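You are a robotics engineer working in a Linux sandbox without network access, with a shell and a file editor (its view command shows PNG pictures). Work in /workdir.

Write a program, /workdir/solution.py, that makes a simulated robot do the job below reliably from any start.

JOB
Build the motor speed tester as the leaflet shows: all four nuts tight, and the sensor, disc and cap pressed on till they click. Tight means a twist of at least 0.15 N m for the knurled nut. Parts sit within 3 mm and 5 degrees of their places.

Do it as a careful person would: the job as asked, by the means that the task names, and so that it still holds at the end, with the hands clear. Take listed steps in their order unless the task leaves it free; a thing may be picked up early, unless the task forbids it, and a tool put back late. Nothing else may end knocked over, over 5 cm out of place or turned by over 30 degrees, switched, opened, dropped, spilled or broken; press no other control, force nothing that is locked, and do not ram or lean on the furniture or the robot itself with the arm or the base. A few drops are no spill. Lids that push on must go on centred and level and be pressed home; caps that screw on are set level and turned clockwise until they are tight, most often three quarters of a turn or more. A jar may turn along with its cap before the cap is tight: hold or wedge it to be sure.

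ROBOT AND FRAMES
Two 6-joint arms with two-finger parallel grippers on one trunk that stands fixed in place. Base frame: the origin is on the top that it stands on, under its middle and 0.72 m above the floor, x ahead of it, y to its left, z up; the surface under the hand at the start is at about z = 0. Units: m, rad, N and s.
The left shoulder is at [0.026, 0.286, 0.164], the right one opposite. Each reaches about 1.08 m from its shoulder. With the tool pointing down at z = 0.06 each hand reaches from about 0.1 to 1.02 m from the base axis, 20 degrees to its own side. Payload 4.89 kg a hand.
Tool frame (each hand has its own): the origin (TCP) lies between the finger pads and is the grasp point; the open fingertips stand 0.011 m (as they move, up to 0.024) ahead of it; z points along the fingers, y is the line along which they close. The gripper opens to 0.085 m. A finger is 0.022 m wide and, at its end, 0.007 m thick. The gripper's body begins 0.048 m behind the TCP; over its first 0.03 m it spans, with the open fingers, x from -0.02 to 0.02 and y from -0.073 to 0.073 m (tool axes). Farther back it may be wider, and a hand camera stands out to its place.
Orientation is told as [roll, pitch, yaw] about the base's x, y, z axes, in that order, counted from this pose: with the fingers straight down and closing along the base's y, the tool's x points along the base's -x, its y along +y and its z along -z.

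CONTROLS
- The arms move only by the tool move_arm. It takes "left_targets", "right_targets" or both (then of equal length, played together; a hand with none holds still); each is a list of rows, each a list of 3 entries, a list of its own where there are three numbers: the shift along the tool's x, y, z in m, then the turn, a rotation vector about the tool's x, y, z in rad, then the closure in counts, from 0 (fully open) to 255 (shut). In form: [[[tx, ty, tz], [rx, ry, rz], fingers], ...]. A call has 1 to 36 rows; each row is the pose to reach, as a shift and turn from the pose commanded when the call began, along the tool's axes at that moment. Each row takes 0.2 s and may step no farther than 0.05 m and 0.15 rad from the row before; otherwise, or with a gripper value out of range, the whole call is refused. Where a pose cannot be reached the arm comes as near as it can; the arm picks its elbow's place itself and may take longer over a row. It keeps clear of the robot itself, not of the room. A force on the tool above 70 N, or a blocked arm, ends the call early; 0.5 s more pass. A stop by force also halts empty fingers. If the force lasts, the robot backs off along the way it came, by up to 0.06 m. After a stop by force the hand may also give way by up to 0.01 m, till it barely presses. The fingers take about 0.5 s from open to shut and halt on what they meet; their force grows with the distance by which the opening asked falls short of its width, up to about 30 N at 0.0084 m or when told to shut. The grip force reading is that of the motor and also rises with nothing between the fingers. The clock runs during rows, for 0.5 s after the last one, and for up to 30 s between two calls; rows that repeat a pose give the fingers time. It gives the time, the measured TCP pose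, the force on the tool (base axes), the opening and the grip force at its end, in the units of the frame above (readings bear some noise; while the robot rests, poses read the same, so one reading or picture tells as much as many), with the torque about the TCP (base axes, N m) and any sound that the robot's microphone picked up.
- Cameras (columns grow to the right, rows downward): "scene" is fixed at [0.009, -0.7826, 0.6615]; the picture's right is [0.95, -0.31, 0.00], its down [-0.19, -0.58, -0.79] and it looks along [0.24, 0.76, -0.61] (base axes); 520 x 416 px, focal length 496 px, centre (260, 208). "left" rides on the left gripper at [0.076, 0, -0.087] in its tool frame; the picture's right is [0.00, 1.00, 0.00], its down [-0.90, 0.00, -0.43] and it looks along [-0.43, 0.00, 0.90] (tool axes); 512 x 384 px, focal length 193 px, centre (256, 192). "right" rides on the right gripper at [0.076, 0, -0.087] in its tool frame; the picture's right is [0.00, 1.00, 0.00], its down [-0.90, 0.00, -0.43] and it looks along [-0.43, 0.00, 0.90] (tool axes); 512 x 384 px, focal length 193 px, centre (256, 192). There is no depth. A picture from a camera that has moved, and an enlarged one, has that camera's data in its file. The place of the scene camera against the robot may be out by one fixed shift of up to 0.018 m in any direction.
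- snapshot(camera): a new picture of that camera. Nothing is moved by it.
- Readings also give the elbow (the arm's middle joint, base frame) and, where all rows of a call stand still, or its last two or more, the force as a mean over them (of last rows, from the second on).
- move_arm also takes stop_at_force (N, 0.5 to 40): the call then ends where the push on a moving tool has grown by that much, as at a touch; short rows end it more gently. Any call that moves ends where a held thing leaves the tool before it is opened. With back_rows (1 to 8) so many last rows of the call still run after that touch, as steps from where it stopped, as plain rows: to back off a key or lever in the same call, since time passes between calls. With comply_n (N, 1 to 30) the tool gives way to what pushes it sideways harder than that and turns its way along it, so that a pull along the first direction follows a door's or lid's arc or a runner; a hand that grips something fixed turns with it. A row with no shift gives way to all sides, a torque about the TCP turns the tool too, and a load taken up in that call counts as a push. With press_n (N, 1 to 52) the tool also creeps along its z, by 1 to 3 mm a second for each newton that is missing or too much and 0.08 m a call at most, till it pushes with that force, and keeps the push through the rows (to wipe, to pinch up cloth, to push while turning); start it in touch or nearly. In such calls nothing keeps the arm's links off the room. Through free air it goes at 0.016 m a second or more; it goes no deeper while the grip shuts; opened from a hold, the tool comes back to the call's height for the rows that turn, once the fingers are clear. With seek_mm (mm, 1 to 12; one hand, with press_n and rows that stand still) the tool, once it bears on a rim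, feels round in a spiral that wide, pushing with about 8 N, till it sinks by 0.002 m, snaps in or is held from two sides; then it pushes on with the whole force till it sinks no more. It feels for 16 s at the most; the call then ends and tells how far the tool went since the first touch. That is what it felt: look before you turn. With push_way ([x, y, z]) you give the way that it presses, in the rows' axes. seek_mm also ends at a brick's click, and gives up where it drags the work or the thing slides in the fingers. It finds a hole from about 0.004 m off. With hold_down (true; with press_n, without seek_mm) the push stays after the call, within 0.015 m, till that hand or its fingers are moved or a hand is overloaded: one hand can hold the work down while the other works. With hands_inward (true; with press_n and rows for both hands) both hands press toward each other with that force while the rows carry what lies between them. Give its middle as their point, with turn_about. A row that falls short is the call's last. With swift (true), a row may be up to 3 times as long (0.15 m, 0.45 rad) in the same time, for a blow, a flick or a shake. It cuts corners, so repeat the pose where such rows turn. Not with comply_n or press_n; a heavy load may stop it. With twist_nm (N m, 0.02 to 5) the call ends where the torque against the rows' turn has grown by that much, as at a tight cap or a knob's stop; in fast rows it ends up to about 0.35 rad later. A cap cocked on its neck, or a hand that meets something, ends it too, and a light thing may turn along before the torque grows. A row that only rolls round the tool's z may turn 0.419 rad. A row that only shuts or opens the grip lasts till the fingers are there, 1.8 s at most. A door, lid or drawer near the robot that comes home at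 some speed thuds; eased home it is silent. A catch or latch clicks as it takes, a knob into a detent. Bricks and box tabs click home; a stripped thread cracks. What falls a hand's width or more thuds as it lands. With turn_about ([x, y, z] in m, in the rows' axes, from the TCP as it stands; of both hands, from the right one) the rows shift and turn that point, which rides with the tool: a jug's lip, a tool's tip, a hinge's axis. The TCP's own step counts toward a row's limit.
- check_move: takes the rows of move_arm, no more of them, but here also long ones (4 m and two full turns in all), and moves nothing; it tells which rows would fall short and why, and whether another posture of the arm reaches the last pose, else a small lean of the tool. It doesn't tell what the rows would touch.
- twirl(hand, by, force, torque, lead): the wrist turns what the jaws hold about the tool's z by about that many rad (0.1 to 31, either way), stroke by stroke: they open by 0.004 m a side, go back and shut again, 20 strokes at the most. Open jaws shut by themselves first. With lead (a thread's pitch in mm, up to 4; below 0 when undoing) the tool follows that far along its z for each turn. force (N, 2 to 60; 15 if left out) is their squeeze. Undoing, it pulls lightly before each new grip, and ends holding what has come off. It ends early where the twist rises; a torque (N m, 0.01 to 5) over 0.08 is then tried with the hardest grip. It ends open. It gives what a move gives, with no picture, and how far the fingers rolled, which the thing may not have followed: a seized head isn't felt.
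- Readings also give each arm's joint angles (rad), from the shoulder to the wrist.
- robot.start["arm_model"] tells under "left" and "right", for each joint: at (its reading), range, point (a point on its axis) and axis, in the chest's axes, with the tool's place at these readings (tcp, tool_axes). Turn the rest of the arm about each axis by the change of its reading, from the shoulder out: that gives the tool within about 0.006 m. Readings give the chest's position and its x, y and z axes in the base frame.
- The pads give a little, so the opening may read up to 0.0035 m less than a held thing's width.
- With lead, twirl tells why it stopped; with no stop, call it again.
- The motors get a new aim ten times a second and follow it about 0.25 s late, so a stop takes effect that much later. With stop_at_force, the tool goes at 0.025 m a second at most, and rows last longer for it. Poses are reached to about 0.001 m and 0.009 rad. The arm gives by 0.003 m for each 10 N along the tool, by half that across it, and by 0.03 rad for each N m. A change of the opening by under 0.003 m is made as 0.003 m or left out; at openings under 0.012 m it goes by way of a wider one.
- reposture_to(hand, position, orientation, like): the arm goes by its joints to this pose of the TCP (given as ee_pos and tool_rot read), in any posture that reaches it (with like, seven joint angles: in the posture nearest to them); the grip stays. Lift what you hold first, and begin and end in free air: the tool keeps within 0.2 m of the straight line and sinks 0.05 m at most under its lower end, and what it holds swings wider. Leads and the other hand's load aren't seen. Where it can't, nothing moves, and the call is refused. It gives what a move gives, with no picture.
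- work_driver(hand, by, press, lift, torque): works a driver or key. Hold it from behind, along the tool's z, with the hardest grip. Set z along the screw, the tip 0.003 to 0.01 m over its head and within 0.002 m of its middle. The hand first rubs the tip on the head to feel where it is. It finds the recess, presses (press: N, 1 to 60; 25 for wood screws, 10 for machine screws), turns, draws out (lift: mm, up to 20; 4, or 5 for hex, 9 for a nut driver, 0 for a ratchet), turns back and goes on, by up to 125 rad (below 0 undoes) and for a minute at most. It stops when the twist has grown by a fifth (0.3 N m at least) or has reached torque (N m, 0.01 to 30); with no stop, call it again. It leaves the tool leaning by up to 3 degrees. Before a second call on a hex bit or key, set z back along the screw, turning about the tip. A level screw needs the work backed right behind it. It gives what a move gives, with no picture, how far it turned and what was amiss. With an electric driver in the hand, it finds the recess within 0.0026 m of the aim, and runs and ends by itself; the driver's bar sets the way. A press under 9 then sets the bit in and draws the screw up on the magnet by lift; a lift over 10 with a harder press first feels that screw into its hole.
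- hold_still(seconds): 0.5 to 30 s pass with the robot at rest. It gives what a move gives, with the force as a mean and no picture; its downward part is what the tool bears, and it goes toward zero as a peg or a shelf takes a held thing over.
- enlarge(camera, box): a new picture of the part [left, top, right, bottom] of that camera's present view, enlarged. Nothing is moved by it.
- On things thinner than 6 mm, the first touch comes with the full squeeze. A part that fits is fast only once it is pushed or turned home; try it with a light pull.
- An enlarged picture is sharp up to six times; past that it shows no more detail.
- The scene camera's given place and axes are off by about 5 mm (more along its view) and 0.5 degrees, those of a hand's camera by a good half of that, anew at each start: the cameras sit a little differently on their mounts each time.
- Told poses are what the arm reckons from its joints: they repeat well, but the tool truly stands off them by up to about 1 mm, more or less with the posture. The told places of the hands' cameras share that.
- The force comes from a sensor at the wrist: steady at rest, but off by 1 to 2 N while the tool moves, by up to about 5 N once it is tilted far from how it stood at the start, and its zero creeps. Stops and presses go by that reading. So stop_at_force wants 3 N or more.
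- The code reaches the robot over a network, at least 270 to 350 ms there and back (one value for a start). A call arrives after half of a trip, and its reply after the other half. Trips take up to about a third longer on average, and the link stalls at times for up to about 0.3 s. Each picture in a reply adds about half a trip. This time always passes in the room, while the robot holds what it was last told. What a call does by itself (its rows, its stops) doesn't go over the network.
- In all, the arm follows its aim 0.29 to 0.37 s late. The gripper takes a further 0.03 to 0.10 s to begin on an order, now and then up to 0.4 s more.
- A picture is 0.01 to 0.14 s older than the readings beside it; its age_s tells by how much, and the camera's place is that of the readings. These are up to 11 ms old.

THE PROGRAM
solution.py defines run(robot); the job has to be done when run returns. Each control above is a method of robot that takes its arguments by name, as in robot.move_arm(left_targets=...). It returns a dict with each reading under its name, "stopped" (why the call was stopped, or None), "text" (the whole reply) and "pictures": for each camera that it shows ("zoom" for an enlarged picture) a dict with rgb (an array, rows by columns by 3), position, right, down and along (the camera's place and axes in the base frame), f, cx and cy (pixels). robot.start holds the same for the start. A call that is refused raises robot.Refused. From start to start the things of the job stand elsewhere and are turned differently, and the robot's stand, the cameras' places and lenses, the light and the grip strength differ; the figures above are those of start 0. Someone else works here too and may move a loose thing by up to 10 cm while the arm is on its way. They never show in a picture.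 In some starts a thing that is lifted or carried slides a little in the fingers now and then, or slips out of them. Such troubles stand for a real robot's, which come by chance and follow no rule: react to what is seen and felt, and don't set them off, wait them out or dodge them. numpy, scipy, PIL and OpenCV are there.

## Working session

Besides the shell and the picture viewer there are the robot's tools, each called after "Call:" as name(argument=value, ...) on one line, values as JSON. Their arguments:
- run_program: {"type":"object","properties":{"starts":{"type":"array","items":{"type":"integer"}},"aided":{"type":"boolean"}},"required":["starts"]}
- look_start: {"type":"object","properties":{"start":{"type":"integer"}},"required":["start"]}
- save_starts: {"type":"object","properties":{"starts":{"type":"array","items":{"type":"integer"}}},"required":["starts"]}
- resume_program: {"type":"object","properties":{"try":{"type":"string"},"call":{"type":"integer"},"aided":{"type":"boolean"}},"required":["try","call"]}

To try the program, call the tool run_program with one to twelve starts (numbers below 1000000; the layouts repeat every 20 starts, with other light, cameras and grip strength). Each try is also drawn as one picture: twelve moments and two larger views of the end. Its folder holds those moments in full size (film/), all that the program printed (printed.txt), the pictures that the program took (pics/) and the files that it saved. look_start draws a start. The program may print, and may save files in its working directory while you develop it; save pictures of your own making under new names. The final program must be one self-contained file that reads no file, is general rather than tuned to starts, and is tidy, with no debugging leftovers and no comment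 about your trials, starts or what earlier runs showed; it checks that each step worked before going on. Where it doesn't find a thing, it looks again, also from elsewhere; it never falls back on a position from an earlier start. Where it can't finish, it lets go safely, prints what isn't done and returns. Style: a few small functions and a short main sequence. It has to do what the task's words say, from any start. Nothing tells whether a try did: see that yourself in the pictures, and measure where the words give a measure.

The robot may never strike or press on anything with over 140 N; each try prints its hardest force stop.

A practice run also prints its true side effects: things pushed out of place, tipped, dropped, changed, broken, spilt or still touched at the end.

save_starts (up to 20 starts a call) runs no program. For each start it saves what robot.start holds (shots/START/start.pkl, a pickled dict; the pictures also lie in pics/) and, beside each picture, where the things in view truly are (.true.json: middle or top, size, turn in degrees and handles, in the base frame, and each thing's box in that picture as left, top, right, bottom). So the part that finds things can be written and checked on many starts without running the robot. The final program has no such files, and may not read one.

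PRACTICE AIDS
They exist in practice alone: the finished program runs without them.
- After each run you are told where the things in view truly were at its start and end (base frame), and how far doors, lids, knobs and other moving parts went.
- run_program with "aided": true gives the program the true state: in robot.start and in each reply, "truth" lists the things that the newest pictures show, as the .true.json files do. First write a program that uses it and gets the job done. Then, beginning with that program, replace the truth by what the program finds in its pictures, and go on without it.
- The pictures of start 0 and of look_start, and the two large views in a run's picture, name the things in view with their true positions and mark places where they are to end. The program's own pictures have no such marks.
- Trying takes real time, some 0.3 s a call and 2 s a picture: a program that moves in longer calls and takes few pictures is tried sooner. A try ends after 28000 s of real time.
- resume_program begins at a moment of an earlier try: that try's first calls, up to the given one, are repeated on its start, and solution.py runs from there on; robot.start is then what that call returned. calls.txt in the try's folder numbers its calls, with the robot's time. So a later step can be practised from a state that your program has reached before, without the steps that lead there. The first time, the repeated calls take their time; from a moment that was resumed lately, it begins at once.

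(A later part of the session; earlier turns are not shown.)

```bash
cd /workdir && cat src/a_geom.py src/b_shapes.py
```

```text
"""Build the motor speed tester: posts, top plate, nuts, motor, sensor, disc and cap.

One arm does the work while the other stands aside. Every part is found by laying its known
outline over the hand camera's pictures, is measured again in the fingers, and is then set
down by feel. Poses are 4 x 4 matrices in the base frame. A part's origin is the middle of
its foot; the hand's is the TCP, with z pointing up the fingers and y along their closing.
"""
import re
from contextlib import suppress
from dataclasses import dataclass, field, replace
from functools import cache, partial
from itertools import product

import cv2
import numpy as np
from scipy.spatial import ConvexHull
from scipy.spatial.transform import Rotation

PI = np.pi


class Failed(Exception):
    """A step did not work."""


# ---------------------------------------------------------------- poses

def pose(x=0.0, y=0.0, z=0.0, yaw=0.0, pitch=0.0, roll=0.0):
    T = np.eye(4)
    T[:3, :3] = Rotation.from_euler("xyz", [roll, pitch, yaw]).as_matrix()
    T[:3, 3] = x, y, z
    return T


def nudge(step):
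    """The pose made of a shift (first three) and a rotation vector (last three)."""
    T = np.eye(4)
    T[:3, :3] = cv2.Rodrigues(np.array(step[3:6], float))[0]
    T[:3, 3] = step[:3]
    return T


def step_to(A, B):
    """The shift and rotation vector from pose A to pose B, in the axes of A."""
    T = inv(A) @ B
    return np.r_[T[:3, 3], Rotation.from_matrix(T[:3, :3]).as_rotvec()]


def inv(T):
    return np.linalg.inv(T)


def moved(T, points):
    return np.asarray(points) @ T[:3, :3].T + T[:3, 3]


def raised(T, dz):
    return pose(z=dz) @ T


def yaw_of(T):
    return np.arctan2(T[1, 0] - T[0, 1], T[0, 0] + T[1, 1])


def tilt_of(T):
    return np.arccos(min(1.0, T[2, 2]))


def wrap(angle, period=2 * PI):
    return (angle + period / 2) % period - period / 2


def apart(A, B):
    """The level distance between two poses."""
    return np.hypot(*(A[:2, 3] - B[:2, 3]))


# ---------------------------------------------------------------- shapes (drawn in mm)

def ring(radius, x=0, y=0, sides=32):
    angles = np.linspace(0, 2 * PI, sides, endpoint=False)
    return [x, y] + radius / np.cos(PI / sides) * np.c_[np.cos(angles), np.sin(angles)]


def oblong(half_x, half_y, x=0, y=0):
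    return [x, y] + np.array([(-1, -1), (1, -1), (1, 1), (-1, 1)]) * [half_x, half_y]


def wrapped(*outlines):
    points = np.vstack(outlines)
    return points[ConvexHull(points).vertices]


def rim(outline, z):
    return np.c_[outline, np.full(len(outline), z)]


def prism(outline, low, high):
    return np.r_[rim(outline, low), rim(outline, high)]


def dotted(loops, spacing):
    """Points along the given closed outlines, and the outline's direction at each."""
    points, ways = [np.zeros((0, 3))], [np.zeros((0, 3))]
    for a, b in [line for loop in loops for line in zip(loop, np.roll(loop, -1, 0))]:
        length = np.linalg.norm(b - a)
        count = max(1, round(length / spacing))
        points.append(np.linspace(a, b, 2 * count + 1)[1::2])
        ways.append(np.tile((b - a) / length, (count, 1)))
    return np.vstack(points) / 1000, np.vstack(ways)


class Shape:
    """Convex blocks that fill a thing, and the closed outlines that a picture shows of it.

    The outlines repeat after a turn by the period. The key is the detail that does not.
    The tint is a strong hue and the height at which it shows. Of a smooth thing only the silhouette counts.
    """

    def __init__(self, name, blocks, outlines=(), spacing=3, period=0.0, key=(), tint=None,
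                 smooth=False, leans=False):
        self.name, self.period, self.tint, self.smooth = name, period, tint, smooth
        hulls = [ConvexHull(block) for block in blocks]
        self.blocks = [hull.points[hull.vertices] / 1000 for hull in hulls]
        self.walls = [np.unique(hull.equations.round(5), axis=0) / [1, 1, 1, 1000] for hull in hulls]
        facets = np.vstack([hull.points[hull.simplices] for hull in hulls])
        skin = np.vstack([dotted(facets, 5)[0], *self.blocks])
        self.skin = skin[np.unique((skin / 0.003).round(), axis=0, return_index=True)[1]]
        self.radius = np.hypot(*skin[:, :2].T).max()
        self.height = skin[:, 2].max()
        self.play = (0.006, 0.006, 0.012 * leans, 0.03 * leans, 0.1 * leans,
                     min(period / 2, 0.006 / self.radius))
        self.edges, self.ways = dotted(outlines, spacing)
        self.key = dotted(key, 0.5)

    def distance(self, points):
        """How far points (in the shape's own axes) lie outside it, at the least."""
        return np.min([(points @ w[:, :3].T + w[:, 3]).max(-1) for w in self.walls], axis=0)


@dataclass(eq=False)
class Thing:
    shape: Shape
    pose: np.ndarray
    score: float = 0.0
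    pivot: np.ndarray = field(default_factory=pose)

    def lowest(self):
        return moved(self.pose, self.shape.skin)[:, 2].min()

    def gap(self, other):
        rough = apart(self.pose, other.pose) - self.shape.radius - other.shape.radius
        if rough > 0.03 + 0.2 * (tilt_of(self.pose) + tilt_of(other.pose)):
            return 0.03
        T = inv(self.pose) @ other.pose
        return min(0.03, self.shape.distance(moved(T, other.shape.skin)).min(),
                   other.shape.distance(moved(inv(T), self.shape.skin)).min())

    def hides(self, points, eye):
        """Which of the points this thing hides from the eye."""
        points, eye = moved(inv(self.pose), points), moved(inv(self.pose), eye)
        hidden = np.zeros(len(points), bool)
        for walls in self.shape.walls:
            start = points @ walls[:, :3].T + walls[:, 3] + 0.0003
            rise = (eye - points) @ walls[:, :3].T + 1e-12
            enter = np.where(rise < 0, -start / rise, 0).max(1)
            leave = np.where(rise > 0, -start / rise, 1).min(1)
            hidden |= (np.maximum(enter, 0) < leave) & (leave < 1)
        return hidden


def gap(these, those):
    return min([a.gap(b) for a in these for b in those], default=0.03)


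def stripe(index):
    angles = (index + 0.75) * PI / 12 + np.array([-1, -1, 1, 1]) * 0.0675
    return np.c_[np.cos(angles), np.sin(angles)] * np.array([33, 44.25, 44.25, 33])[:, None]


STUDS = [(x, y) for x in (-80, 80) for y in (-25, 25)]
PEGS = [(x, y) for x in (-22, 22) for y in (-22, 22)]
PLATE_RIM = np.array([(94, 37), (66, 37), (66, 29), (-66, 29), (-66, 37), (-94, 37)])
FLANGE = wrapped(ring(19.9), ring(5.3, 0, 23.5, 16), ring(5.3, 0, -23.5, 16))

BASE = Shape("base",
             [prism(oblong(100, 42), 0, 13)] + [prism(ring(3, *p, 8), 13, 119) for p in STUDS],
             [rim(oblong(99.9, 41.9), 13)] + [rim(ring(2, *p, 12), 120) for p in STUDS],
             spacing=5, period=PI)
POST = Shape("post", [prism(oblong(7.5, 7.5), 0, 90)],
             [rim(oblong(7.35, 7.35), 90), rim(ring(3.75, sides=16), 90)], spacing=1.5, period=PI / 2)
BOARD = Shape("peg board", [prism(oblong(40, 40), 0, 8), prism(oblong(25, 25), 8, 26)],
              [rim(oblong(40, 40), 8)], period=PI / 2)
WALL = Shape("wall", [prism(oblong(10, 210, 228), 0, 500)])
PLATE = Shape("top plate",
              [prism(oblong(66, 29), 0, 8), prism(oblong(14, 37, 80), 0, 8),
               prism(oblong(14, 37, -80), 0, 8), prism(oblong(2, 26), 8, 15)],
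              [rim(np.r_[PLATE_RIM, -PLATE_RIM], 8), rim(ring(19), 8)]
              + [rim(ring(3.55, *p, 12), 8) for p in STUDS],
              spacing=4, period=PI, key=[rim(oblong(4.3, 10.3, -39), 8)], leans=True)
NUT = Shape("nut", [prism(ring(11, sides=16), 0, 14)],
            [rim(ring(10.25), 14), rim(ring(3.3, sides=16), 14)], tint=(47, 0.014))
MOTOR = Shape("motor",
              [prism(ring(18, sides=16), 0, 69), prism(FLANGE, 69, 74),
               prism(ring(7.75, sides=12), 74, 86), prism(ring(5, sides=12), 86, 117)],
              [rim(FLANGE, 74.2), rim(ring(2.4, 0, 23.5, 12), 74.2), rim(ring(2.4, 0, -23.5, 12), 74.2),
               rim(ring(7.85, sides=24), 86.2)], period=PI,
              key=[rim([(-3.8, 3), (3.8, 3)], 117.6)], tint=(42, 0.08))
SENSOR = Shape("sensor", [prism(oblong(11, 14), 7, 19), prism(oblong(4, 10), 0, 7)],
               [rim(oblong(11, 14), 19), rim(oblong(3, 3, 0, 5), 20), rim(oblong(3, 3, 0, -5), 20)],
               spacing=2, period=PI, tint=(145, 0.019))
DISC = Shape("disc", [prism(ring(46, sides=24), 0, 3.7), prism(ring(12.5, sides=16), 3.7, 18)],
             [rim(stripe(k), 3.7) for k in range(24)], spacing=6, period=PI / 12,
             key=[rim([(-3.8, 3.45), (3.8, 3.45)], 18), rim(np.minimum(ring(5.35), [9, 3.45]), 18)])
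CAP = Shape("cap", [prism(ring(12.9), 0.5, 18.3)], [rim(ring(12.9), 18.3), rim(ring(12.9), 0.5)],
            tint=(0, 0.018), smooth=True)
LEAFLET = Shape("leaflet",
                [np.array([(x, y, z) for y in (-210, 210) for x, z in ((0, 0), (193, 265), (193, 0))])],
                [np.array([(0, -210, 0), (0, 210, 0), (193, 210, 265), (193, -210, 265)])], spacing=10)


COLUMN = Shape("arm's foot", [prism(ring(76, sides=16), 0, 25), prism(ring(62, sides=16), 25, 235)])
HOUSING = Shape("arm's shoulder",
                [np.r_[prism(ring(66, sides=12), 0, 165), prism(ring(35, sides=12), 0, 205)]])
UPPER_ARM = Shape("upper arm", [prism(ring(52, sides=8), z, z + 100) for z in range(0, 400, 100)])


def tip_length(opening):
    """How far the fingertips stand ahead of the TCP."""
    return 0.057 * np.sqrt(1 - (opening / 0.114 - 0.104) ** 2) - 0.0329


@cache
def gripper(opening):
    """The hand's shape at an opening given in mm."""
    w, tip = opening / 2, -1000 * tip_length(opening / 1000)
    finger = [[(11, w, tip), (11, w + 7.5, tip), (11, w + 13, tip + 7), (11, w + 13, tip + 38),
               (11, w, tip + 38)],
              [(14, w + 8, tip + 20), (14, w + 14, tip + 20), (20, w + 34, tip + 45), (20, w, tip + 38),
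               (20, 63 + w / 3, 65 + w * 0.7), (20, 30, 105), (20, 12, 60)]]
    blocks = [np.r_[np.multiply(part, [1, side, 1]), np.multiply(part, [-1, side, 1])]
              for part in finger for side in (-1, 1)]
    return Shape("hand", blocks + [
        prism(oblong(20, 30), 49, 103), prism(oblong(37, 30), 75, 103),
        prism(ring(46, sides=12), 103, 300),
        prism(oblong(13, 18, 43), 85, 125), prism(oblong(31, 14, -68), 84, 120)])
```

```bash
cd /workdir && cat src/c_vision.py
```

```text
# ---------------------------------------------------------------- pictures

MOUNT_SPREAD = np.array([0.003, 0.003, 0.006, 0.005, 0.005, 0.005])


class View:
    """A picture and its camera. The mount is the camera's error, shared by all its pictures."""

    def __init__(self, picture, mount, cover=()):
        self.told = np.eye(4)
        self.told[:3] = np.transpose([picture[k] for k in ("right", "down", "along", "position")])
        self.mount, self.focal, self.middle = mount, picture["f"], (picture["cx"], picture["cy"])
        self.cover = cover
        self.colour = cv2.GaussianBlur(np.float32(picture["rgb"]), (0, 0), 0.8)
        tone = np.log(self.colour + 20)
        self.tone = 2 * tone - tone.mean(2, keepdims=True)
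        self.field = edge_field(self.tone)
        self.clear = np.pad(np.ones(np.subtract(tone.shape[:2], 6), np.float32), 3)

    def mask(self, things):
        """Leave the part of the picture that these things cover out of account."""
        for thing in things:
            for block in thing.shape.blocks:
                points = moved(thing.pose, block)
                if self.depth(points).min() > 0.005:
                    cv2.fillConvexPoly(self.clear, cv2.convexHull(np.int32(self.pixels(points))), 0)

    @property
    def camera(self):
        return self.told @ nudge(self.mount)

    def depth(self, points):
        return moved(inv(self.camera), points)[..., 2]

    def pixels(self, points):
        seen = moved(inv(self.camera), points)
        return seen[..., :2] / np.maximum(seen[..., 2:], 1e-3) * self.focal + self.middle

    def normals(self, points, ways):
        """Where edges lie in the picture, and the directions across them."""
        at = self.pixels(points)
        along = self.pixels(points + 1e-4 * ways) - at
        return at, along[..., ::-1] * [1, -1] / (np.linalg.norm(along, axis=-1, keepdims=True) + 1e-9)

    def visible(self, thing, others=()):
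        points, eye = moved(thing.pose, thing.shape.edges), self.camera[:3, 3]
        seen = lookup(self.clear, self.pixels(points)[None])[0] > 0.99
        for other in (*self.cover, *others):
            seen &= ~other.hides(points, eye)
        return seen & ~thing.hides(points + thing.shape.smooth * (points - eye), eye)

    def shows_colour(self, thing):
        """Whether a round thing has its tint here."""
        hue, z = thing.shape.tint
        spots = self.pixels(moved(thing.pose, rim(ring(0.007), z)))
        return tinted(lookup(self.colour, spots[None]), hue).mean() > 0.5


def lookup(image, pixels, way=cv2.INTER_LINEAR):
    return cv2.remap(image, np.float32(np.clip(pixels - 0.5, -9, 9999)), None, way)


def edge_field(tone):
    """Each pixel's edge as a vector at twice its normal's angle, of length 0 to 1."""
    gx, gy = cv2.Sobel(tone, -1, 1, 0) / 8, cv2.Sobel(tone, -1, 0, 1) / 8
    field = np.dstack([(gx * gx - gy * gy).sum(2), 2 * (gx * gy).sum(2)])
    return field / (np.linalg.norm(field, axis=2, keepdims=True) + 0.0025)


def doubled(normals):
    x, y = normals[..., 0], normals[..., 1]
    return np.stack([x * x - y * y, 2 * x * y], -1)


def tinted(colour, hue):
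    """How well colours match a strong hue (in degrees), from 0 to 1. Glare may be any hue."""
    hsv = cv2.cvtColor(np.float32(colour) / 255, cv2.COLOR_RGB2HSV)
    match = (np.clip(2 - abs(wrap(hsv[..., 0] - hue, 360)) / 16, 0, 1)
             * np.clip(hsv[..., 1] * 6 - 1.5, 0, 1))
    return np.maximum(match, 0.4 * (colour[..., 1] > 0.9 * np.percentile(colour[..., 1], 99.9)))


# ---------------------------------------------------------------- finding things on the table

CELL = 0.002


class Survey:
    """Pictures of the table, laid out flat at any height and searched for outlines."""

    def __init__(self, views, middle, ahead=0.7, aside=0.6):
        self.views, self.layers = views, {}
        self.grid = np.dstack(np.meshgrid(np.arange(-0.04, ahead, CELL),
                                          middle + np.arange(-aside, aside, CELL)))

    def flatten(self, z, picture_of, sharpness):
        """A mean of what the views show at height z, in which steep views weigh more; and where any does."""
        points = np.dstack([self.grid, np.full(self.grid.shape[:2], z)])
        layer, total = 0, 0
        for view in self.views:
            at = view.pixels(points)
            steep = (view.camera[2, 3] - z) / np.linalg.norm(points - view.camera[:3, 3], axis=2)
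            weight = np.float32(cv2.erode(lookup(view.clear, at), np.ones((5, 5))) * steep ** sharpness)
            layer, total = layer + np.atleast_3d(picture_of(view, at)) * weight[..., None], total + weight
        return layer / (total[..., None] + 1e-6), total > 0.01

    def edges(self, z):
        if z not in self.layers:
            self.layers[z] = self.flatten(z, lambda view, at: edge_field(lookup(view.tone, at)), 8)
        return self.layers[z]

    def tint(self, hue, z):
        def blots(view, at):
            return cv2.dilate(cv2.blur(tinted(lookup(view.colour, at), hue), (3, 3)), np.ones((9, 9)))

        return self.flatten(z, blots, 2)[0][..., 0]

    def match(self, shape, z, yaw):
        """How well the shape's outline fits at each place, turned so and standing at height z."""
        points = moved(pose(z=z, yaw=yaw), shape.edges)
        across = doubled(moved(pose(yaw=yaw + PI / 2), shape.ways))
        margin = int(shape.radius / CELL) + 2
        rows, columns = self.grid.shape[:2]
        total = np.zeros((rows, columns), np.float32)
        for level in np.unique(points[:, 2].round(3)):
            field = np.pad(self.edges(level)[0].transpose(2, 0, 1), [(0, 0)] + [(margin, margin)] * 2)
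            chosen = points[:, 2].round(3) == level
            cells = np.int32((points[chosen, :2] / CELL).round()) + margin
            for (i, j), weights in zip(cells, across[chosen] / len(points)):
                for plane, weight in zip(field, weights):
                    total = cv2.scaleAdd(plane[j:j + rows, i:i + columns], weight, total)
        return total

    def candidates(self, shape, count, heights=None):
        """The likeliest places of a shape, best first."""
        if count < 1:
            return []
        heights = heights or ((0.0, 0.012) if shape is PLATE else (0.0,))
        turns = max(1, int(min(shape.period, PI) * shape.radius / 0.004))
        trials = list(product(heights, np.arange(turns) * min(shape.period, PI) / turns))
        best, index = np.full(self.grid.shape[:2], -1, np.float32), 0
        for k, trial in enumerate(trials):
            score = self.match(shape, *trial)
            best, index = np.maximum(best, score), np.where(score > best, k, index)
        if shape.tint:
            best *= np.minimum(1, 0.25 + self.tint(*shape.tint))
        best *= np.clip(2 - abs(self.grid[..., 1] - self.grid[..., 1].mean()) / 0.32, 0.7, 1)
        found = []
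        for _ in range(count):
            j, i = np.unravel_index(best.argmax(), best.shape)
            found.append(Thing(shape, pose(*self.grid[j, i], *trials[index[j, i]]), best[j, i]))
            cv2.circle(best, (i, j), int(max(0.012, 0.6 * shape.radius) / CELL), -1, -1)
        return found

    def room(self, points):
        """How far each of these points lies from anything that shows on the table."""
        edges, seen = self.edges(0.0)
        bare = seen & (np.linalg.norm(cv2.blur(edges, (2, 2)), axis=2) < 0.4)
        room = CELL * cv2.distanceTransform(np.uint8(bare), cv2.DIST_L2, 3)
        return lookup(room, (points[..., :2] - self.grid[0, 0]) / CELL + 0.5)


# ---------------------------------------------------------------- measuring things

def rate(poses, points, ways, view, blur):
    """For each pose, the sum of the edges met by an outline, and how many of its points show."""
    field = cv2.GaussianBlur(view.field, (0, 0), blur)
    turns = poses[:, :3, :3].transpose(0, 2, 1)
    at, across = view.normals(points @ turns + poses[:, None, :3, 3], ways @ turns)
    clear = lookup(view.clear, at)
    return ((lookup(field, at) * doubled(across)).sum(2) * clear).sum(1), clear.sum(1)


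def search(thing, views, spread, others=()):
    """Move a thing to the best of many poses round it; spread bounds each of the six ways."""
    dice = np.random.default_rng(0)
    best = thing.pose
    for scale in 1.0, 0.4, 0.15:
        steps = dice.uniform(-scale, scale, (1500, 6)) * spread
        poses = np.tile(np.eye(4), (len(steps), 1, 1))
        poses[:, :3, :3], poses[:, :3, 3] = Rotation.from_rotvec(steps[:, 3:]).as_matrix(), steps[:, :3]
        poses, total = best @ thing.pivot @ poses @ inv(thing.pivot), 0
        for view in views:
            seen = view.visible(thing, others)
            if seen.any():
                blur = 0.7 + 0.1 * scale * max(spread[:3]) * view.focal / view.depth(best[:3, 3])
                total = total + rate(poses, thing.shape.edges[seen], thing.shape.ways[seen], view, blur)[0]
        best = poses[np.argmax(total)]
    thing.pose = best


def nearest_edges(view, points, ways, reach):
    """The picture's edge next to each point: its place, its normal and whether there is one."""
    at, across = view.normals(points, ways)
    offsets = np.arange(-reach - 1.25, reach + 1.3, 0.25)
    colours = lookup(view.colour, at[:, None] + offsets[:, None] * across[:, None], cv2.INTER_CUBIC)
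    change = colours[:, 8:] - colours[:, :-8]
    slope = np.linalg.norm(2 * change - change.mean(2, keepdims=True), axis=2)
    slope /= colours.mean((1, 2))[:, None] + 20
    before, here, after, offsets = slope[:, :-2], slope[:, 1:-1], slope[:, 2:], offsets[5:-5]
    merit = ((here >= before) & (here > after)) * here * np.exp(-(offsets / reach) ** 2)
    pick = np.arange(len(at)), merit.argmax(1)
    shift = offsets[pick[1]] + 0.125 * (after - before)[pick] / (2 * here - before - after + 1e-9)[pick]
    return at + np.clip(shift, -reach, reach)[:, None] * across, across, merit[pick] > 0.05


def solve(misfit, values, prior, sigma):
    """One round of least squares that heeds the prior and pays little heed to stray edges."""
    free = np.flatnonzero(sigma)
    misses, ways = misfit(values), np.eye(len(values))[free]
    slopes = np.transpose([(misfit(values + 1e-5 * way) - misses) / 1e-5 for way in ways])
    stiffness, step = np.take(sigma, free) ** -2.0, np.zeros(len(free))
    for _ in range(12):
        weighed = slopes.T / (0.1 + (misses + slopes @ step) ** 2)
        step = -np.linalg.solve(weighed @ slopes + np.diag(stiffness),
                                weighed @ misses + stiffness * (values - prior)[free])
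    return values + step @ ways


def snap(thing, views, spread, others):
    """Fit a thing to the edges in the pictures, and score it by the share of its outline found."""
    start, step = thing.pose @ thing.pivot, np.zeros(6)

    def misfit(step):
        thing.pose = start @ nudge(step) @ inv(thing.pivot)
        return np.concatenate([((view.pixels(moved(thing.pose, points)) - at) * across).sum(1) / reach
                               for view, points, at, across, reach in pairs] + [[]])

    for leeway in np.geomspace(0.0015, 0.0003, 7):
        pairs, shown = [], 0
        for view in views:
            seen = view.visible(thing, others)
            if seen.any():
                points, ways = thing.shape.edges[seen], thing.shape.ways[seen] @ thing.pose[:3, :3].T
                reach = 1 + leeway * view.focal / view.depth(moved(thing.pose, points.mean(0)))
                at, across, found = nearest_edges(view, moved(thing.pose, points), ways, reach)
                pairs.append((view, points[found], at[found], across[found], reach))
                shown += seen.sum()
        step = solve(misfit, step, 0, spread)
        misses = misfit(step)
    thing.score = (abs(misses) < 0.5).sum() / max(shown, 0.25 * len(thing.shape.edges))


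def measure(thing, views, spread=None, others=()):
    """A copy of the thing, where the pictures show it."""
    thing, spread = replace(thing), spread or thing.shape.play
    search(thing, views, spread, others)
    snap(thing, views, spread, others)
    return thing


def calibrate(thing, views):
    """Fit the camera's mount, and the thing's place, so that all pictures of the thing agree."""
    mount, start, edges = views[0].mount, thing.pose, thing.shape.edges
    copies = [measure(thing, [view], (0.01, 0.01, 0.012, 0.01, 0.01, 0.06)) for view in views]
    best = max(copy.score for copy in copies)
    wanted = [(view, view.pixels(moved(copy.pose, edges)))
              for view, copy in zip(views, copies) if copy.score > 0.6 * best]

    def misfit(values):
        mount[:], thing.pose = values[:6], start @ nudge(values[6:])
        return np.concatenate([(view.pixels(moved(thing.pose, edges)) - at).ravel() / view.focal * 100
                               for view, at in wanted])

    values = np.r_[mount, np.zeros(6)]
    for _ in range(4):
        values = solve(misfit, values, 0, np.r_[MOUNT_SPREAD, 0.02, 0.02, 0, 0, 0, 0.2])
    misfit(values)


def key_merits(thing, views):
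    """The turns of a thing that its outline leaves open, and how well its key fits in each."""
    turns = np.arange(0, 2 * PI - 0.01, thing.shape.period)
    poses = np.array([thing.pose @ pose(yaw=turn) for turn in turns])
    merits = sum(rate(poses, *thing.shape.key, view, 0.0002 * view.focal / view.depth(poses[0, :3, 3]))[0]
                 for view in views)
    return poses, merits / len(thing.shape.key[0])


def find_mat(view):
    """The y of the middle of the blue mat."""
    x, y = np.meshgrid(np.arange(0.05, 0.7, 0.01), np.arange(-1.2, 1.2, 0.01), indexing="ij")
    points = np.dstack([x, y, 0 * x])
    red, green, blue = lookup(view.colour, view.pixels(points)).transpose(2, 0, 1)
    blueness = (blue - np.maximum(red, 0.7 * green)) / (blue + red + 10)
    mat = (blueness > 0.72 * np.percentile(blueness, 97)) & (blue < 200)
    cover = np.convolve(mat.sum(0), np.ones(54), "same")
    return y[0, cover >= 0.97 * cover.max()].mean()


def find_leaflets(views, middle):
    """The leaflets that stand behind and beside the mat."""
    places = np.array(list(product(np.arange(0.35, 0.65, 0.005), middle + np.arange(-0.8, 0.8, 0.01))))
    poses = np.tile(np.eye(4), (len(places), 1, 1))
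    poses[:, :2, 3] = places
    met, shown = np.sum([rate(poses, LEAFLET.edges[::3], LEAFLET.ways[::3], view, 1.5)
                         for view in views], axis=0)
    merit, found = met / (shown + 10), []
    while merit.max() > 0:
        best = merit.argmax()
        merit[abs(places[:, 1] - places[best, 1]) < 0.45] = 0
        found.append(measure(Thing(LEAFLET, poses[best]), views, (0.02, 0.03, 0, 0, 0, 0.07)))
    return found
```

```bash
cd /workdir && cat src/d_arm.py src/e_bench.py
```

```text
# ---------------------------------------------------------------- the arm

FULL_OPENING = 0.085
TO_TOOL = np.array([-1, 1, -1, -1, 1, -1])
JITTER = np.diag([0.0003] * 3 + [0.003] * 3) ** 2


class Arm:
    """One arm, moved to absolute poses of its hand."""

    def __init__(self, robot, side):
        self.robot, self.side = robot, side
        self.sign = 1 if side == "right" else -1
        self.shoulder = np.add(robot.start["chest position"],
                               robot.start["arm_model"][side]["point"][0])
        self.reply, self.sounds, self.opening = robot.start, [], FULL_OPENING
        self.aim, self.doubt = self.hand, JITTER

    def read(self, name):
        return self.reply[f"{self.side}_{name}"]

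    @property
    def hand(self):
        return pose(*self.read("ee_pos"), *self.read("tool_rot")[::-1])

    def posture(self, H):
        """The arm's heading, its wrist's roll and its upper arm's lean; None out of reach."""
        wrist = moved(H, [0, 0, 0.242]) - self.shoulder
        if np.hypot(*wrist[:2]) < 0.15:
            return None
        heading = (np.arctan2(wrist[1], wrist[0])
                   - self.sign * np.arcsin(0.134 / np.hypot(*wrist[:2])))
        across = np.array([-np.sin(heading), np.cos(heading), 0])
        ahead = np.cross(across, H[:3, 2])
        ahead /= np.linalg.norm(ahead)
        roll = np.arctan2(-ahead @ H[:3, 1], ahead @ H[:3, 0])
        fold = wrist - 0.1 * ahead - 0.134 * self.sign * across
        span = np.linalg.norm(fold)
        if not 0.15 < span < 0.8:
            return None
        lean = (np.arctan2(fold @ np.cross(across, [0, 0, 1]), fold[2])
                - np.arccos((0.425 ** 2 + span ** 2 - 0.392 ** 2) / (2 * 0.425 * span)))
        return heading, roll, lean

    def body(self, H):
        """The arm's foot, its shoulder, which swings low over the table, and its upper arm."""
        heading, _, lean = self.posture(H)
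        joint = pose(*self.shoulder, heading)
        return [Thing(COLUMN, pose(*self.shoulder[:2])),
                Thing(HOUSING, joint @ pose(roll=-self.sign * PI / 2)),
                Thing(UPPER_ARM, joint @ pose(y=0.134 * self.sign, pitch=lean))]

    def reaches(self, H):
        """Whether the arm takes this pose without meeting a stop or itself."""
        posture = self.posture(H)
        return (posture is not None and abs(posture[1]) < 2.8 and posture[2] > -0.88
                and all(Thing(gripper(40), H).gap(link) > margin
                        for link, margin in zip(self.body(H), (0.015, 0.022, 0.022))))

    def swings_clear(self, H, things):
        """Whether the shoulder passes all these things as the arm swings outward to H."""
        for thing in things:
            if apart(thing.pose, pose(*self.shoulder)) < 0.22 + thing.shape.radius:
                x, y, z = (moved(thing.pose, thing.shape.skin) - [*self.shoulder[:2], 0]).T
                radius = np.maximum(np.hypot(x, y), 0.07)
                limits = self.sign * np.arctan2(y, x) - np.arccos(0.07 / radius)
                if np.any((radius < 0.215) & (z > 0.085) & (limits > self.sign * self.posture(H)[0])):
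                    return False
        return True

    def route(self, A, B):
        """Poses from A to B: straight, but wide of the shoulder and of the wrist's stop."""
        def spell(H):
            x, y, z = H[:3, 3] - self.shoulder
            heading, roll, _ = self.posture(H) or (np.arctan2(y, x), 0, 0)
            yaw = heading + roll + wrap(yaw_of(H) - heading - roll)
            lean = Rotation.from_matrix((H @ pose(yaw=-yaw))[:3, :3]).as_rotvec()
            return np.r_[x, y, z, lean, yaw]

        line = np.linspace(spell(A), spell(B), 400)
        radius = np.hypot(line[:, 0], line[:, 1])
        wide = np.minimum(np.linspace(radius[0], radius[-1], 400), 0.3)
        line[:, :2] *= np.maximum(1, wide / radius)[:, None]
        steps = np.diff(line, axis=0)
        cost = np.maximum(np.linalg.norm(steps[:, :3], axis=1) / 0.044,
                          np.linalg.norm(steps[:, 3:], axis=1) / 0.13).cumsum()
        marks = np.linspace(0, cost[-1], int(cost[-1]) + 2)[1:]
        return [pose(*self.shoulder) @ nudge(p) @ pose(yaw=p[6])
                for p in line[1 + np.searchsorted(cost, marks)]]

    def rows(self, path):
        closure = int(round(255 * (1 - self.opening / FULL_OPENING)))
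        steps = [step_to(self.aim, H) * TO_TOOL for H in path]
        return {f"{self.side}_targets": [[list(s[:3]), list(s[3:]), closure] for s in steps]}

    def hear(self, reply, wanted=None):
        """Take in a reply, and reckon from it the pose that the arm now aims at."""
        self.reply = reply
        self.sounds += re.findall("heard: (.*)", reply["text"])
        if "left the tool" in (reply["stopped"] or ""):
            self.aim, self.doubt = self.hand, JITTER
            raise Failed("the part slipped out of the fingers")
        if wanted is None or np.any(abs(step_to(wanted, self.hand)) > [0.003] * 3 + [0.03] * 3):
            self.aim, self.doubt = self.hand, JITTER
            return False
        back = inv(wanted) @ self.aim
        carry = np.kron(np.eye(2), back[:3, :3])
        carry[:3, 3:] = np.cross(back[:3, 3], back[:3, :3], axis=0)
        doubt = carry @ self.doubt @ carry.T + 0.01 * JITTER
        gain = doubt @ inv(doubt + JITTER)
        self.aim, self.doubt = wanted @ nudge(gain @ step_to(wanted, self.hand)), doubt - gain @ doubt
        return True

    def follow(self, path, **options):
        """Play a path; tell whether it ran to its end."""
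        while path:
            part, path = path[:30], path[30:]
            reply = self.robot.move_arm(**self.rows(part + part[-1:]), **options)
            if not self.hear(reply, None if reply["stopped"] else part[-1]):
                return False
        return True

    def press(self, force, **options):
        """Push down with this force."""
        down = list(-self.aim[2, :3] * TO_TOOL[:3])
        self.hear(self.robot.move_arm(**self.rows([self.aim] * 4), press_n=force, push_way=down, **options))

    def straight(self, H, row=0.04, **options):
        step = step_to(self.aim, H)
        count = int(max(np.linalg.norm(step[:3]) / row, np.linalg.norm(step[3:]) / 0.135)) + 1
        path = [self.aim @ nudge(step * k / count) for k in range(1, count + 1)]
        return self.follow(path, **options)

    def set_fingers(self, opening):
        self.opening = min(opening, FULL_OPENING)
        self.follow([self.aim])

    def travel(self, H, height):
        """Go to H by way of the given height."""
        top = max(height, H[2, 3])
        corners = [self.aim, raised(self.aim, max(0, top - self.aim[2, 3])),
                   raised(H, top - H[2, 3]), H]
        path = [P for A, B in zip(corners, corners[1:]) if abs(step_to(A, B)).max() > 1e-4
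                for P in self.route(A, B)]
        if not self.follow(path) and (self.reply["stopped"] or apart(self.aim, H) > 0.03):
            raise Failed("the arm did not get there")

    def stand_aside(self):
        """Draw the hand in and swing it out to the arm's own side."""
        rest = pose(*self.shoulder[:2], 0.35, -1.4 * self.sign) @ pose(0.485 - 0.065 * self.sign)
        if apart(self.aim, rest) > 0.02:
            way = self.aim[:2, 3] - self.shoulder[:2]
            self.travel(pose(*self.shoulder[:2] + 0.42 * way / np.hypot(*way), 0.35), 0.35)
            self.travel(rest, 0.35)


# ---------------------------------------------------------------- the bench

CAMERA = pose(-0.076, 0, 0.087)
TURNS = np.arange(24) * PI / 12
SAFE_Z = 0.145
STATIONS = (0.24, -0.29), (0.46, -0.29), (0.46, 0), (0.24, 0), (0.46, 0.29), (0.24, 0.29)
PARTS = {BOARD: 1, PLATE: 1, NUT: 4, MOTOR: 1, SENSOR: 1, DISC: 1, CAP: 1}
SEEN, SURE = 0.45, 0.65  # shares of an outline that a picture has to show


class Bench:
    """The working arm, its camera, and all that is known to stand on the table."""

    def __init__(self, robot):
        self.robot, self.mount = robot, np.zeros(6)
        self.middle = find_mat(View(robot.start["pictures"]["scene"], np.zeros(6)))
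        sides = ("left", "right") if self.middle > 0 else ("right", "left")
        self.arm, self.idle = (Arm(robot, side) for side in sides)
        self.lens = View(robot.start["pictures"][self.arm.side], self.mount)
        self.lens.told = inv(self.arm.hand) @ self.lens.told
        self.scenery, self.loose, self.tester, self.held = [], [], [], None
        self.hazards, self.tried, self.survey, self.view, self.rounds = [], [], None, None, 0

    def things(self, but=None):
        return [thing for thing in self.scenery + self.loose + self.tester if thing is not but]

    def deck(self):
        """The part that tells best where the tester stands."""
        return [thing for thing in self.tester if thing.shape in (BASE, PLATE)][-1]

    def load(self, H):
        """What the hand holds, with the hand at H."""
        return [replace(self.held, pose=H @ self.held.pose)] if self.held else []

    def fingers(self, H):
        return Thing(gripper(round(1000 * max(self.arm.opening, self.arm.read("opening")))), H)

    def clearance(self, H):
        return gap([self.fingers(H)] + self.load(H), self.things())

    def allows(self, H):
        """Whether the arm, with its load, can take this pose."""
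        return (self.arm.reaches(H) and gap(self.load(H), self.arm.body(H)) > 0.02
                and self.arm.swings_clear(H, self.things() + self.hazards))

    def go(self, H):
        """Travel to H, high enough for the hand and its load to clear everything."""
        hang = max([0.025] + [-part.lowest() for part in self.load(pose())])
        for top in np.arange(SAFE_Z, 0.3, 0.02) + hang:
            ends = [raised(P, max(0, top - P[2, 3])) for P in (self.arm.aim, H)]
            if all(self.clearance(P) > 0.015 for P in self.arm.route(*ends)):
                break
        self.arm.travel(H, top)

    def look(self, thing=None, margin=0.012):
        """A picture from the hand; enlarged on the thing, if one is given."""
        arm = self.arm
        if thing is None:
            picture = self.robot.snapshot(camera=arm.side)["pictures"][arm.side]
        else:
            points = moved(inv(arm.hand) @ thing.pose, thing.shape.edges)
            at, size = self.lens.pixels(points), np.array(self.lens.clear.shape[::-1])
            pad = margin * self.lens.focal / self.lens.depth(points).mean()
            half = np.clip(np.ptp(at, axis=0) / 2 + pad, size / 12, size / 2)
            middle = np.clip((at.min(0) + at.max(0)) / 2, half, size - half)
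            box = [int(side) for side in np.r_[middle - half, middle + half]]
            picture = self.robot.enlarge(camera=arm.side, box=box)["pictures"]["zoom"]
        hand = Thing(gripper(max(0, round(1000 * arm.read("opening")) - 2)), arm.hand)
        return View(picture, self.mount, [hand] + arm.body(arm.hand))

    def viewpoint(self, thing, roll=0.0, rise=0.0, aside=0.0):
        """A free pose of the hand, with about that roll, whose camera looks down on the thing."""
        top = moved(thing.pose, [0, 0, thing.shape.height])
        height = rise + max(0.26 - top[2], 0.14, 2 * thing.shape.radius)
        options = []
        for yaw, lean, up in product(TURNS, (0, 0.2, 0.4, 0.6), (0, 0.1)):
            H = pose(*top, yaw, lean) @ pose(-0.1 * height, aside, height + up) @ inv(CAMERA)
            if self.arm.posture(H):
                options.append((4 * lean + 30 * up + abs(self.arm.posture(H)[1] - roll), H))
        for _, H in sorted(options, key=lambda option: option[0]):
            if self.allows(H) and self.clearance(H) > 0.02:
                return H
        raise Failed(f"there is no place from which to look at the {thing.shape.name}")

    def spot(self, thing, spread=None, margin=0.012):
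        """The thing where a new picture from here shows it, or None."""
        self.view = self.look(thing, margin)
        seen = measure(thing, [self.view], spread, self.things(but=thing) + self.load(self.arm.hand))
        if seen.score > SEEN and (not seen.shape.smooth or self.view.shows_colour(seen)):
            return seen

    def inspect(self, thing, spread=None):
        """The thing where it is seen from close above, if need be from two sides, or None."""
        for roll, aside in (0, 0), (1.6, 0.04):
            self.go(self.viewpoint(thing, roll, aside=aside))
            if seen := self.spot(thing, spread, 0.03 if thing.shape.radius < 0.04 else 0.012):
                return seen

    def place_tester(self, deck):
        """Move the whole tester along with its deck."""
        shift = deck.pose @ inv(self.deck().pose)
        if abs(yaw_of(shift)) > PI / 2:
            shift = deck.pose @ pose(yaw=PI) @ inv(self.deck().pose)
        for thing in self.tester:
            thing.pose = shift @ thing.pose

    def follow_tester(self):
        deck = self.spot(self.deck(), (0.004, 0.004, 0, 0, 0, 0.03))
        if not deck:
            raise Failed("the tester is not where it was")
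        self.place_tester(deck)

    def calibrate_on(self, thing):
        views = []
        for stance in (0, 0.1, 0), (-1.6, 0, 0), (0, 0, 0.07), (0, 0, -0.07), (1.6, 0, 0):
            self.go(self.viewpoint(thing, *stance))
            views.append(self.look(thing, 0.02))
        calibrate(thing, views)

    def look_round(self):
        """Picture the table from the robot's middle outward, as far as the shoulder swings clear."""
        views, shift = [], 0.03 * np.sin(np.array([2, 1]) * self.rounds)
        self.rounds += 1
        for x, y in STATIONS + shift:
            H = pose(x, self.middle - self.arm.sign * y, 0.38, 0, 0.18) @ inv(CAMERA)
            if self.allows(H):
                self.go(H)
                views.append(self.look())
                views[-1].mask(views[-1].cover + self.load(H))
                near = Survey(views, self.arm.shoulder[1], 0.45, 0.4)
                self.hazards = [thing for shape, least in ((BASE, 0.42), (MOTOR, 0.5))
                                for thing in near.candidates(shape, 1) if thing.score > least]
        if not self.scenery:
            leaflets = find_leaflets(views, self.middle)
            self.scenery = leaflets + [Thing(WALL, leaflet.pose) for leaflet in leaflets]
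        for view in views:
            view.mask([thing for thing in self.scenery if thing.shape is LEAFLET])
        return views

    def find_base(self, views):
        for guess in Survey(views, self.middle).candidates(BASE, 4):
            if base := self.inspect(guess, (0.01, 0.01, 0.008, 0, 0, 0.06)):
                self.tester = [Thing(BASE, pose(*base.pose[:2, 3], 0, yaw_of(base.pose)))]
                return self.calibrate_on(self.deck())
        raise Failed("the base is not to be seen")

    def find_tester(self, views):
        """Look for the tester where it stood and then nearby. A part lying on it may hide it."""
        deck, before = self.deck(), replace(self.deck())
        guesses = Survey(views, self.middle).candidates(deck.shape, 2, [deck.pose[2, 3].round(3)])
        for guess in [before] + [guess for guess in guesses if apart(guess.pose, deck.pose) < 0.15]:
            self.place_tester(guess)
            seen = self.inspect(deck, (0.01, 0.01, 0, 0, 0, 0.06))
            if seen and (guess is before or seen.score > SURE):
                return self.place_tester(seen)
        self.place_tester(before)

    def take_stock(self):
        """Look round, find the tester, and list the parts that still lie loose."""
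        views = self.look_round()
        posts = [part for part in self.loose if part.shape is POST and part.pose[2, 3] < 0.004]
        self.loose = []
        (self.find_tester if self.tester else self.find_base)(views)
        for view in views:
            view.mask(self.tester)
        self.survey, self.hazards = Survey(views, self.middle), []
        taken = [thing.shape for thing in self.tester + self.load(pose())]
        for shape, count in PARTS.items():
            self.loose += self.survey.candidates(shape, count - taken.count(shape))
        if taken.count(POST) < 4:
            self.loose += posts + [Thing(POST, self.loose[0].pose @ pose(x / 1000, y / 1000, 0.008))
                                   for x, y in PEGS]

    def guesses(self, shape):
        """Where parts of this shape are believed to lie, and then where else they might."""
        known = [part for part in self.loose if part.shape is shape]
        yield from known
        for guess in self.survey.candidates(shape, len(known) + 2):
            if guess.score > 0.3 and all(apart(guess.pose, part.pose) > 0.01 for part in known):
                self.loose.append(guess)
                yield guess

    def find(self, guesses):
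        """The first of these loose parts that is truly there, as seen from close by, or None."""
        for part in guesses:
            if seen := self.inspect(part):
                part.pose = seen.pose
                if len(part.shape.key[0]):
                    poses, merits = key_merits(part, [self.view])
                    part.pose = poses[merits.argmax()]
                return part
            self.loose.remove(part)
```

```bash
cd /workdir && cat src/f_hold.py
```

```text
# ---------------------------------------------------------------- taking hold and putting down

@dataclass
class Grip:
    """The hand's pose in a part's own axes, the width between the pads and the opening before."""
    pose: np.ndarray
    width: float
    opening: float


HOLDS = {  # where the fingertips meet, and the widths at even turns round the part
    BASE: ((-0.08, 0, 0.045), [0.006] * 2),
    POST: ((0, 0, 0.068), [0.015] * 4),
    PLATE: ((0, 0, 0.001), [0.058] * 2),
    NUT: ((0, 0, 0.004), [0.022] * 24),
    MOTOR: ((0, -0.001, 0.089), [0.008, 0.010] * 2),
    SENSOR: ((0, 0, 0.009), [0.028, 0.022] * 2),
    DISC: ((0, 0, 0.0055), [0.025] * 24),
    CAP: ((0, 0, 0.003), [0.026] * 24),
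}
LEANS = 0, 0.25, -0.25, 0.45, -0.45, 0.65, -0.65, 0.85, -0.85


def grips(shape, lean=0.0):
    """The ways to hold a part. A leaning hand takes it with the lower corner of its pads."""
    tips, widths = HOLDS[shape]
    for (k, width), room in product(enumerate(widths), (0.014, 0.008)):
        corner = raised(pose(*tips, 2 * PI * k / len(widths), lean), 0.002 * abs(lean))
        yield Grip(corner @ pose(-0.007 * np.sign(lean), 0, tip_length(width)), width, width + room)


def strain(bench, H, opening, but=None):
    """How awkward a pose of the hand is; infinite where it can't be taken."""
    if not all(bench.allows(H @ pose(z=back)) for back in (0, 0.06, 0.12)):
        return np.inf
    hands = [Thing(gripper(round(1000 * opening)), H @ pose(z=back)) for back in (0, 0.04, 0.08)]
    room = gap(hands, bench.things(but))
    if room < 0.001 or hands[0].lowest() < -0.002:
        return np.inf
    return 0.01 / room + 0.1 * bench.arm.posture(H)[1] ** 2


def clutter(view, H, opening):
    """How much there is to be seen where the fingers would come down."""
    ys = opening / 2 + np.arange(0.001, 0.017, 0.001)
    spots = np.array(list(product(np.arange(-0.013, 0.014, 0.001), np.r_[-ys, ys], [-0.02])))
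    return np.linalg.norm(lookup(view.field, view.pixels(moved(H, spots))[None]), axis=2).mean()


def ranked_grips(bench, part, leans=(0.0,)):
    """The grips by which the part can be taken from where it lies: upright, easy and untried ones first."""
    def cost(grip):
        H = part.pose @ grip.pose
        return (strain(bench, H, grip.opening, part) + 8 * clutter(bench.view, H, grip.opening)
                + 0.006 / (grip.opening - grip.width)
                + 3 * sum(abs(step_to(H, tried) * [9, 9, 9, 1, 1, 1]).max() < 0.1 for tried in bench.tried))

    for lean in leans:
        options = sorted(((cost(grip), grip) for grip in grips(part.shape, lean)), key=lambda pair: pair[0])
        yield from (grip for price, grip in options if price < np.inf)


def grasp(bench, part, grip):
    """Close the fingers on a part, after a last look at it."""
    arm = bench.arm
    arm.opening = grip.opening
    bench.tried.append(part.pose @ grip.pose)
    bench.go(part.pose @ grip.pose @ pose(z=0.12))
    arm.straight(part.pose @ grip.pose @ pose(z=0.045))
    seen = bench.spot(part, (0.003, 0.003, 0, 0, 0, part.shape.play[5] / 4))
    if not seen:
        raise Failed(f"the {part.shape.name} is no longer there")
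    H = seen.pose @ grip.pose
    arm.straight(H @ pose(z=0.035))
    if not arm.straight(H, stop_at_force=6) and step_to(H, arm.hand)[2] > 0.002:
        raise Failed("something is in the fingers' way")
    arm.set_fingers(0)
    if abs(arm.read("opening") - grip.width) > 0.003:
        raise Failed(f"the fingers did not close on the {part.shape.name}")
    x, _, z = step_to(arm.hand, H)[:3]
    return Thing(part.shape, pose(x, 0, z) @ inv(grip.pose), pivot=grip.pose)


def pick(bench, part, grip):
    arm = bench.arm
    bench.held = grasp(bench, part, grip)
    bench.loose.remove(part)
    H = arm.aim
    arm.straight(raised(H, 0.025), stop_at_force=15)
    if not arm.straight(H @ pose(z=0.08) if tilt_of(H) < 0.1 else raised(H @ pose(z=0.05), 0.025)):
        raise Failed(f"the {part.shape.name} did not come along")


def measure_held(bench):
    """See how the part sits in the fingers, and whether it has slid along them."""
    hand = bench.arm.hand
    part = bench.load(hand)[0]
    views, turn = [bench.look(part)], min(0.02, part.shape.period)
    if part.shape in (POST, SENSOR):  # between the pads, their size does not tell their depth
        seen = measure(part, views, (0.004, 0.002, 0, 0, 0, turn))
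        if seen.score < SEEN or step_to(part.pose @ part.pivot, seen.pose @ part.pivot)[0] < -0.0022:
            seen = measure(part, views, (0.0001, 0.002, 0.012, 0, 0, turn))
    else:
        seen = measure(part, views, (0.004, 0.003, 0.008, 0, 0.05 * (part.shape.radius > 0.04), turn))
    if seen.score < SEEN:
        raise Failed(f"the {part.shape.name} does not sit well in the fingers")
    bench.held.pose = inv(hand) @ seen.pose


def let_go(bench):
    """Open the fingers a little and draw back."""
    bench.held = None
    bench.arm.set_fingers(bench.arm.read("opening") + 0.008)
    bench.arm.straight(bench.arm.aim @ pose(z=0.06), stop_at_force=20)


def free_poses(bench, shape, near):
    """Poses within easy reach in which a part would stand clear of all that shows, the nearest first."""
    places = np.array(list(product(np.arange(0.15, 0.56, 0.015), bench.middle + np.arange(-0.4, 0.4, 0.015))))
    places = places[np.linalg.norm(places - bench.arm.shoulder[:2], axis=1) > 0.28 + shape.radius / 2]
    footprint = shape.skin[np.unique((shape.skin[:, :2] / 0.008).round(), axis=0, return_index=True)[1]]
    rooms = np.array([bench.survey.room(places[:, None] + moved(pose(yaw=yaw), footprint)[:, :2]).min(1)
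                      for yaw in TURNS[::2]]).T.clip(0, 0.035)
    for k in np.argsort(np.linalg.norm(places - near[:2, 3], axis=1) - 20 * rooms.max(1)):
        if rooms[k].max() > 0.008:
            yield [pose(*places[k], 0, yaw) for yaw in TURNS[::2][rooms[k] > 0.8 * rooms[k].max()]]


def put_down(bench, keep_free=()):
    """Set the held part down on a free place."""
    arm, shape = bench.arm, bench.held.shape
    for poses in free_poses(bench, shape, arm.aim):
        hands = [P @ inv(bench.held.pose) for P in poses
                 if gap([Thing(shape, P)], [*bench.things(), *keep_free]) > 0.025]
        hands = [raised(H, max(0, -bench.fingers(H).lowest())) for H in hands]
        strains = [strain(bench, H, arm.read("opening") + 0.008) for H in hands]
        if min(strains, default=np.inf) < np.inf:
            break
    else:
        raise Failed(f"there is no room to put the {shape.name} down")
    H = hands[np.argmin(strains)]
    bench.go(raised(H, 0.04))
    arm.straight(raised(H, -0.005), stop_at_force=4)
    if arm.hand[2, 3] - H[2, 3] > 0.015:
        raise Failed(f"something lies under the {shape.name}")
    foot = bench.load(arm.hand)[0].pose
    let_go(bench)
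    bench.loose.insert(0, Thing(shape, pose(*foot[:2, 3], 0, yaw_of(foot))))
    return bench.loose[0]


def move_aside(bench, part, keep_free=()):
    """Take a part from an awkward place, with the hand leaning as far as it must, to an easy one."""
    for grip in ranked_grips(bench, part, LEANS):
        pick(bench, part, grip)
        return put_down(bench, keep_free)


# ---------------------------------------------------------------- making room to work

def stud_reach(bench, base, studs=STUDS):
    """How far the nearest of these studs is from the arm's own axis, with the base at this pose."""
    return np.hypot(*(moved(base, rim(studs, 0) / 1000) - bench.arm.shoulder)[:, :2].T).min()


def swing(bench, base, way):
    """Poses of the base as it turns about its far end, until its near end is in easy reach."""
    path = [base.pose]
    while stud_reach(bench, path[-1], STUDS[:2]) < 0.262 and len(path) < 45:
        path.append(path[-1] @ pose(0.08, yaw=0.045 * way) @ pose(-0.08))
    return path


def stud_grips(bench, base, path):
    """The low grips on a near stud that the hand can keep all along this path."""
    fixed = [thing for thing in bench.things(but=base) if thing.shape.height > 0.04]
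    for lean, side in product(LEANS[3:], (0.025, -0.025)):
        for grip in grips(BASE, lean):
            grip.pose = pose(y=side) @ grip.pose
            hands = [Thing(gripper(20), P @ grip.pose) for P in path[::-3]]
            if (strain(bench, base.pose @ grip.pose, grip.opening) < np.inf
                    and all(bench.arm.reaches(hand.pose) for hand in hands) and gap(hands, fixed) > 0.005):
                yield grip


def draw_out(bench, base):
    """Swing the base's near end out to where the hand can stand upright over it."""
    base.pose = min((base.pose, base.pose @ pose(yaw=PI)), key=lambda P: stud_reach(bench, P, STUDS[:2]))
    plans = []
    for path in swing(bench, base, 1), swing(bench, base, -1):
        swept = [Thing(BASE, P) for P in path[:0:-3]]
        in_way = [thing for thing in bench.things(but=base) if gap(swept, [thing]) < 0.012]
        grip = next(stud_grips(bench, base, path), None)
        if grip and all(thing.shape in (NUT, MOTOR, SENSOR, DISC, CAP) for thing in in_way):
            plans.append((len(path) + 8 * len(in_way), path, swept, in_way, grip))
    if not plans:
        raise Failed("there is no room to draw the base out")
    _, path, swept, in_way, grip = min(plans, key=lambda plan: plan[0])
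    bench.robot.note("DRAG", base, len(path), Thing(BASE, path[-1]), Thing(BASE, grip.pose), *in_way)
    for part in in_way:
        if bench.find([part]) and not move_aside(bench, part, swept):
            raise Failed(f"the {part.shape.name} is in the base's way")
    hold = grasp(bench, base, grip)
    bench.arm.follow([bench.arm.aim @ hold.pose @ inv(path[0]) @ P @ inv(hold.pose) for P in path])
    end = bench.arm.hand @ hold.pose
    base.pose = pose(*end[:2, 3], 0, yaw_of(end))
    let_go(bench)


def make_room(bench):
    """Clear the sweep of the arm's shoulder, and bring the base within easy reach."""
    outmost = pose(0.24, bench.middle - bench.arm.sign * 0.35, 0.3)
    for _ in range(4):
        motors = [part for part in bench.loose if part.shape is MOTOR]
        if not bench.arm.swings_clear(outmost, motors):
            if motor := bench.find(motors):
                move_aside(bench, motor)
        elif len(bench.tester) == 1 and stud_reach(bench, bench.deck().pose) < 0.245:
            draw_out(bench, bench.deck())
        else:
            return
        bench.take_stock()
    raise Failed("there is no room for the arm to work")


def gather(bench):
    """Bring parts out from beside the arm's foot, before the tester bars the way there."""
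    for part in list(bench.loose):
        if apart(part.pose, pose(*bench.arm.shoulder)) < 0.17 and bench.find([part]):
            move_aside(bench, part)
```

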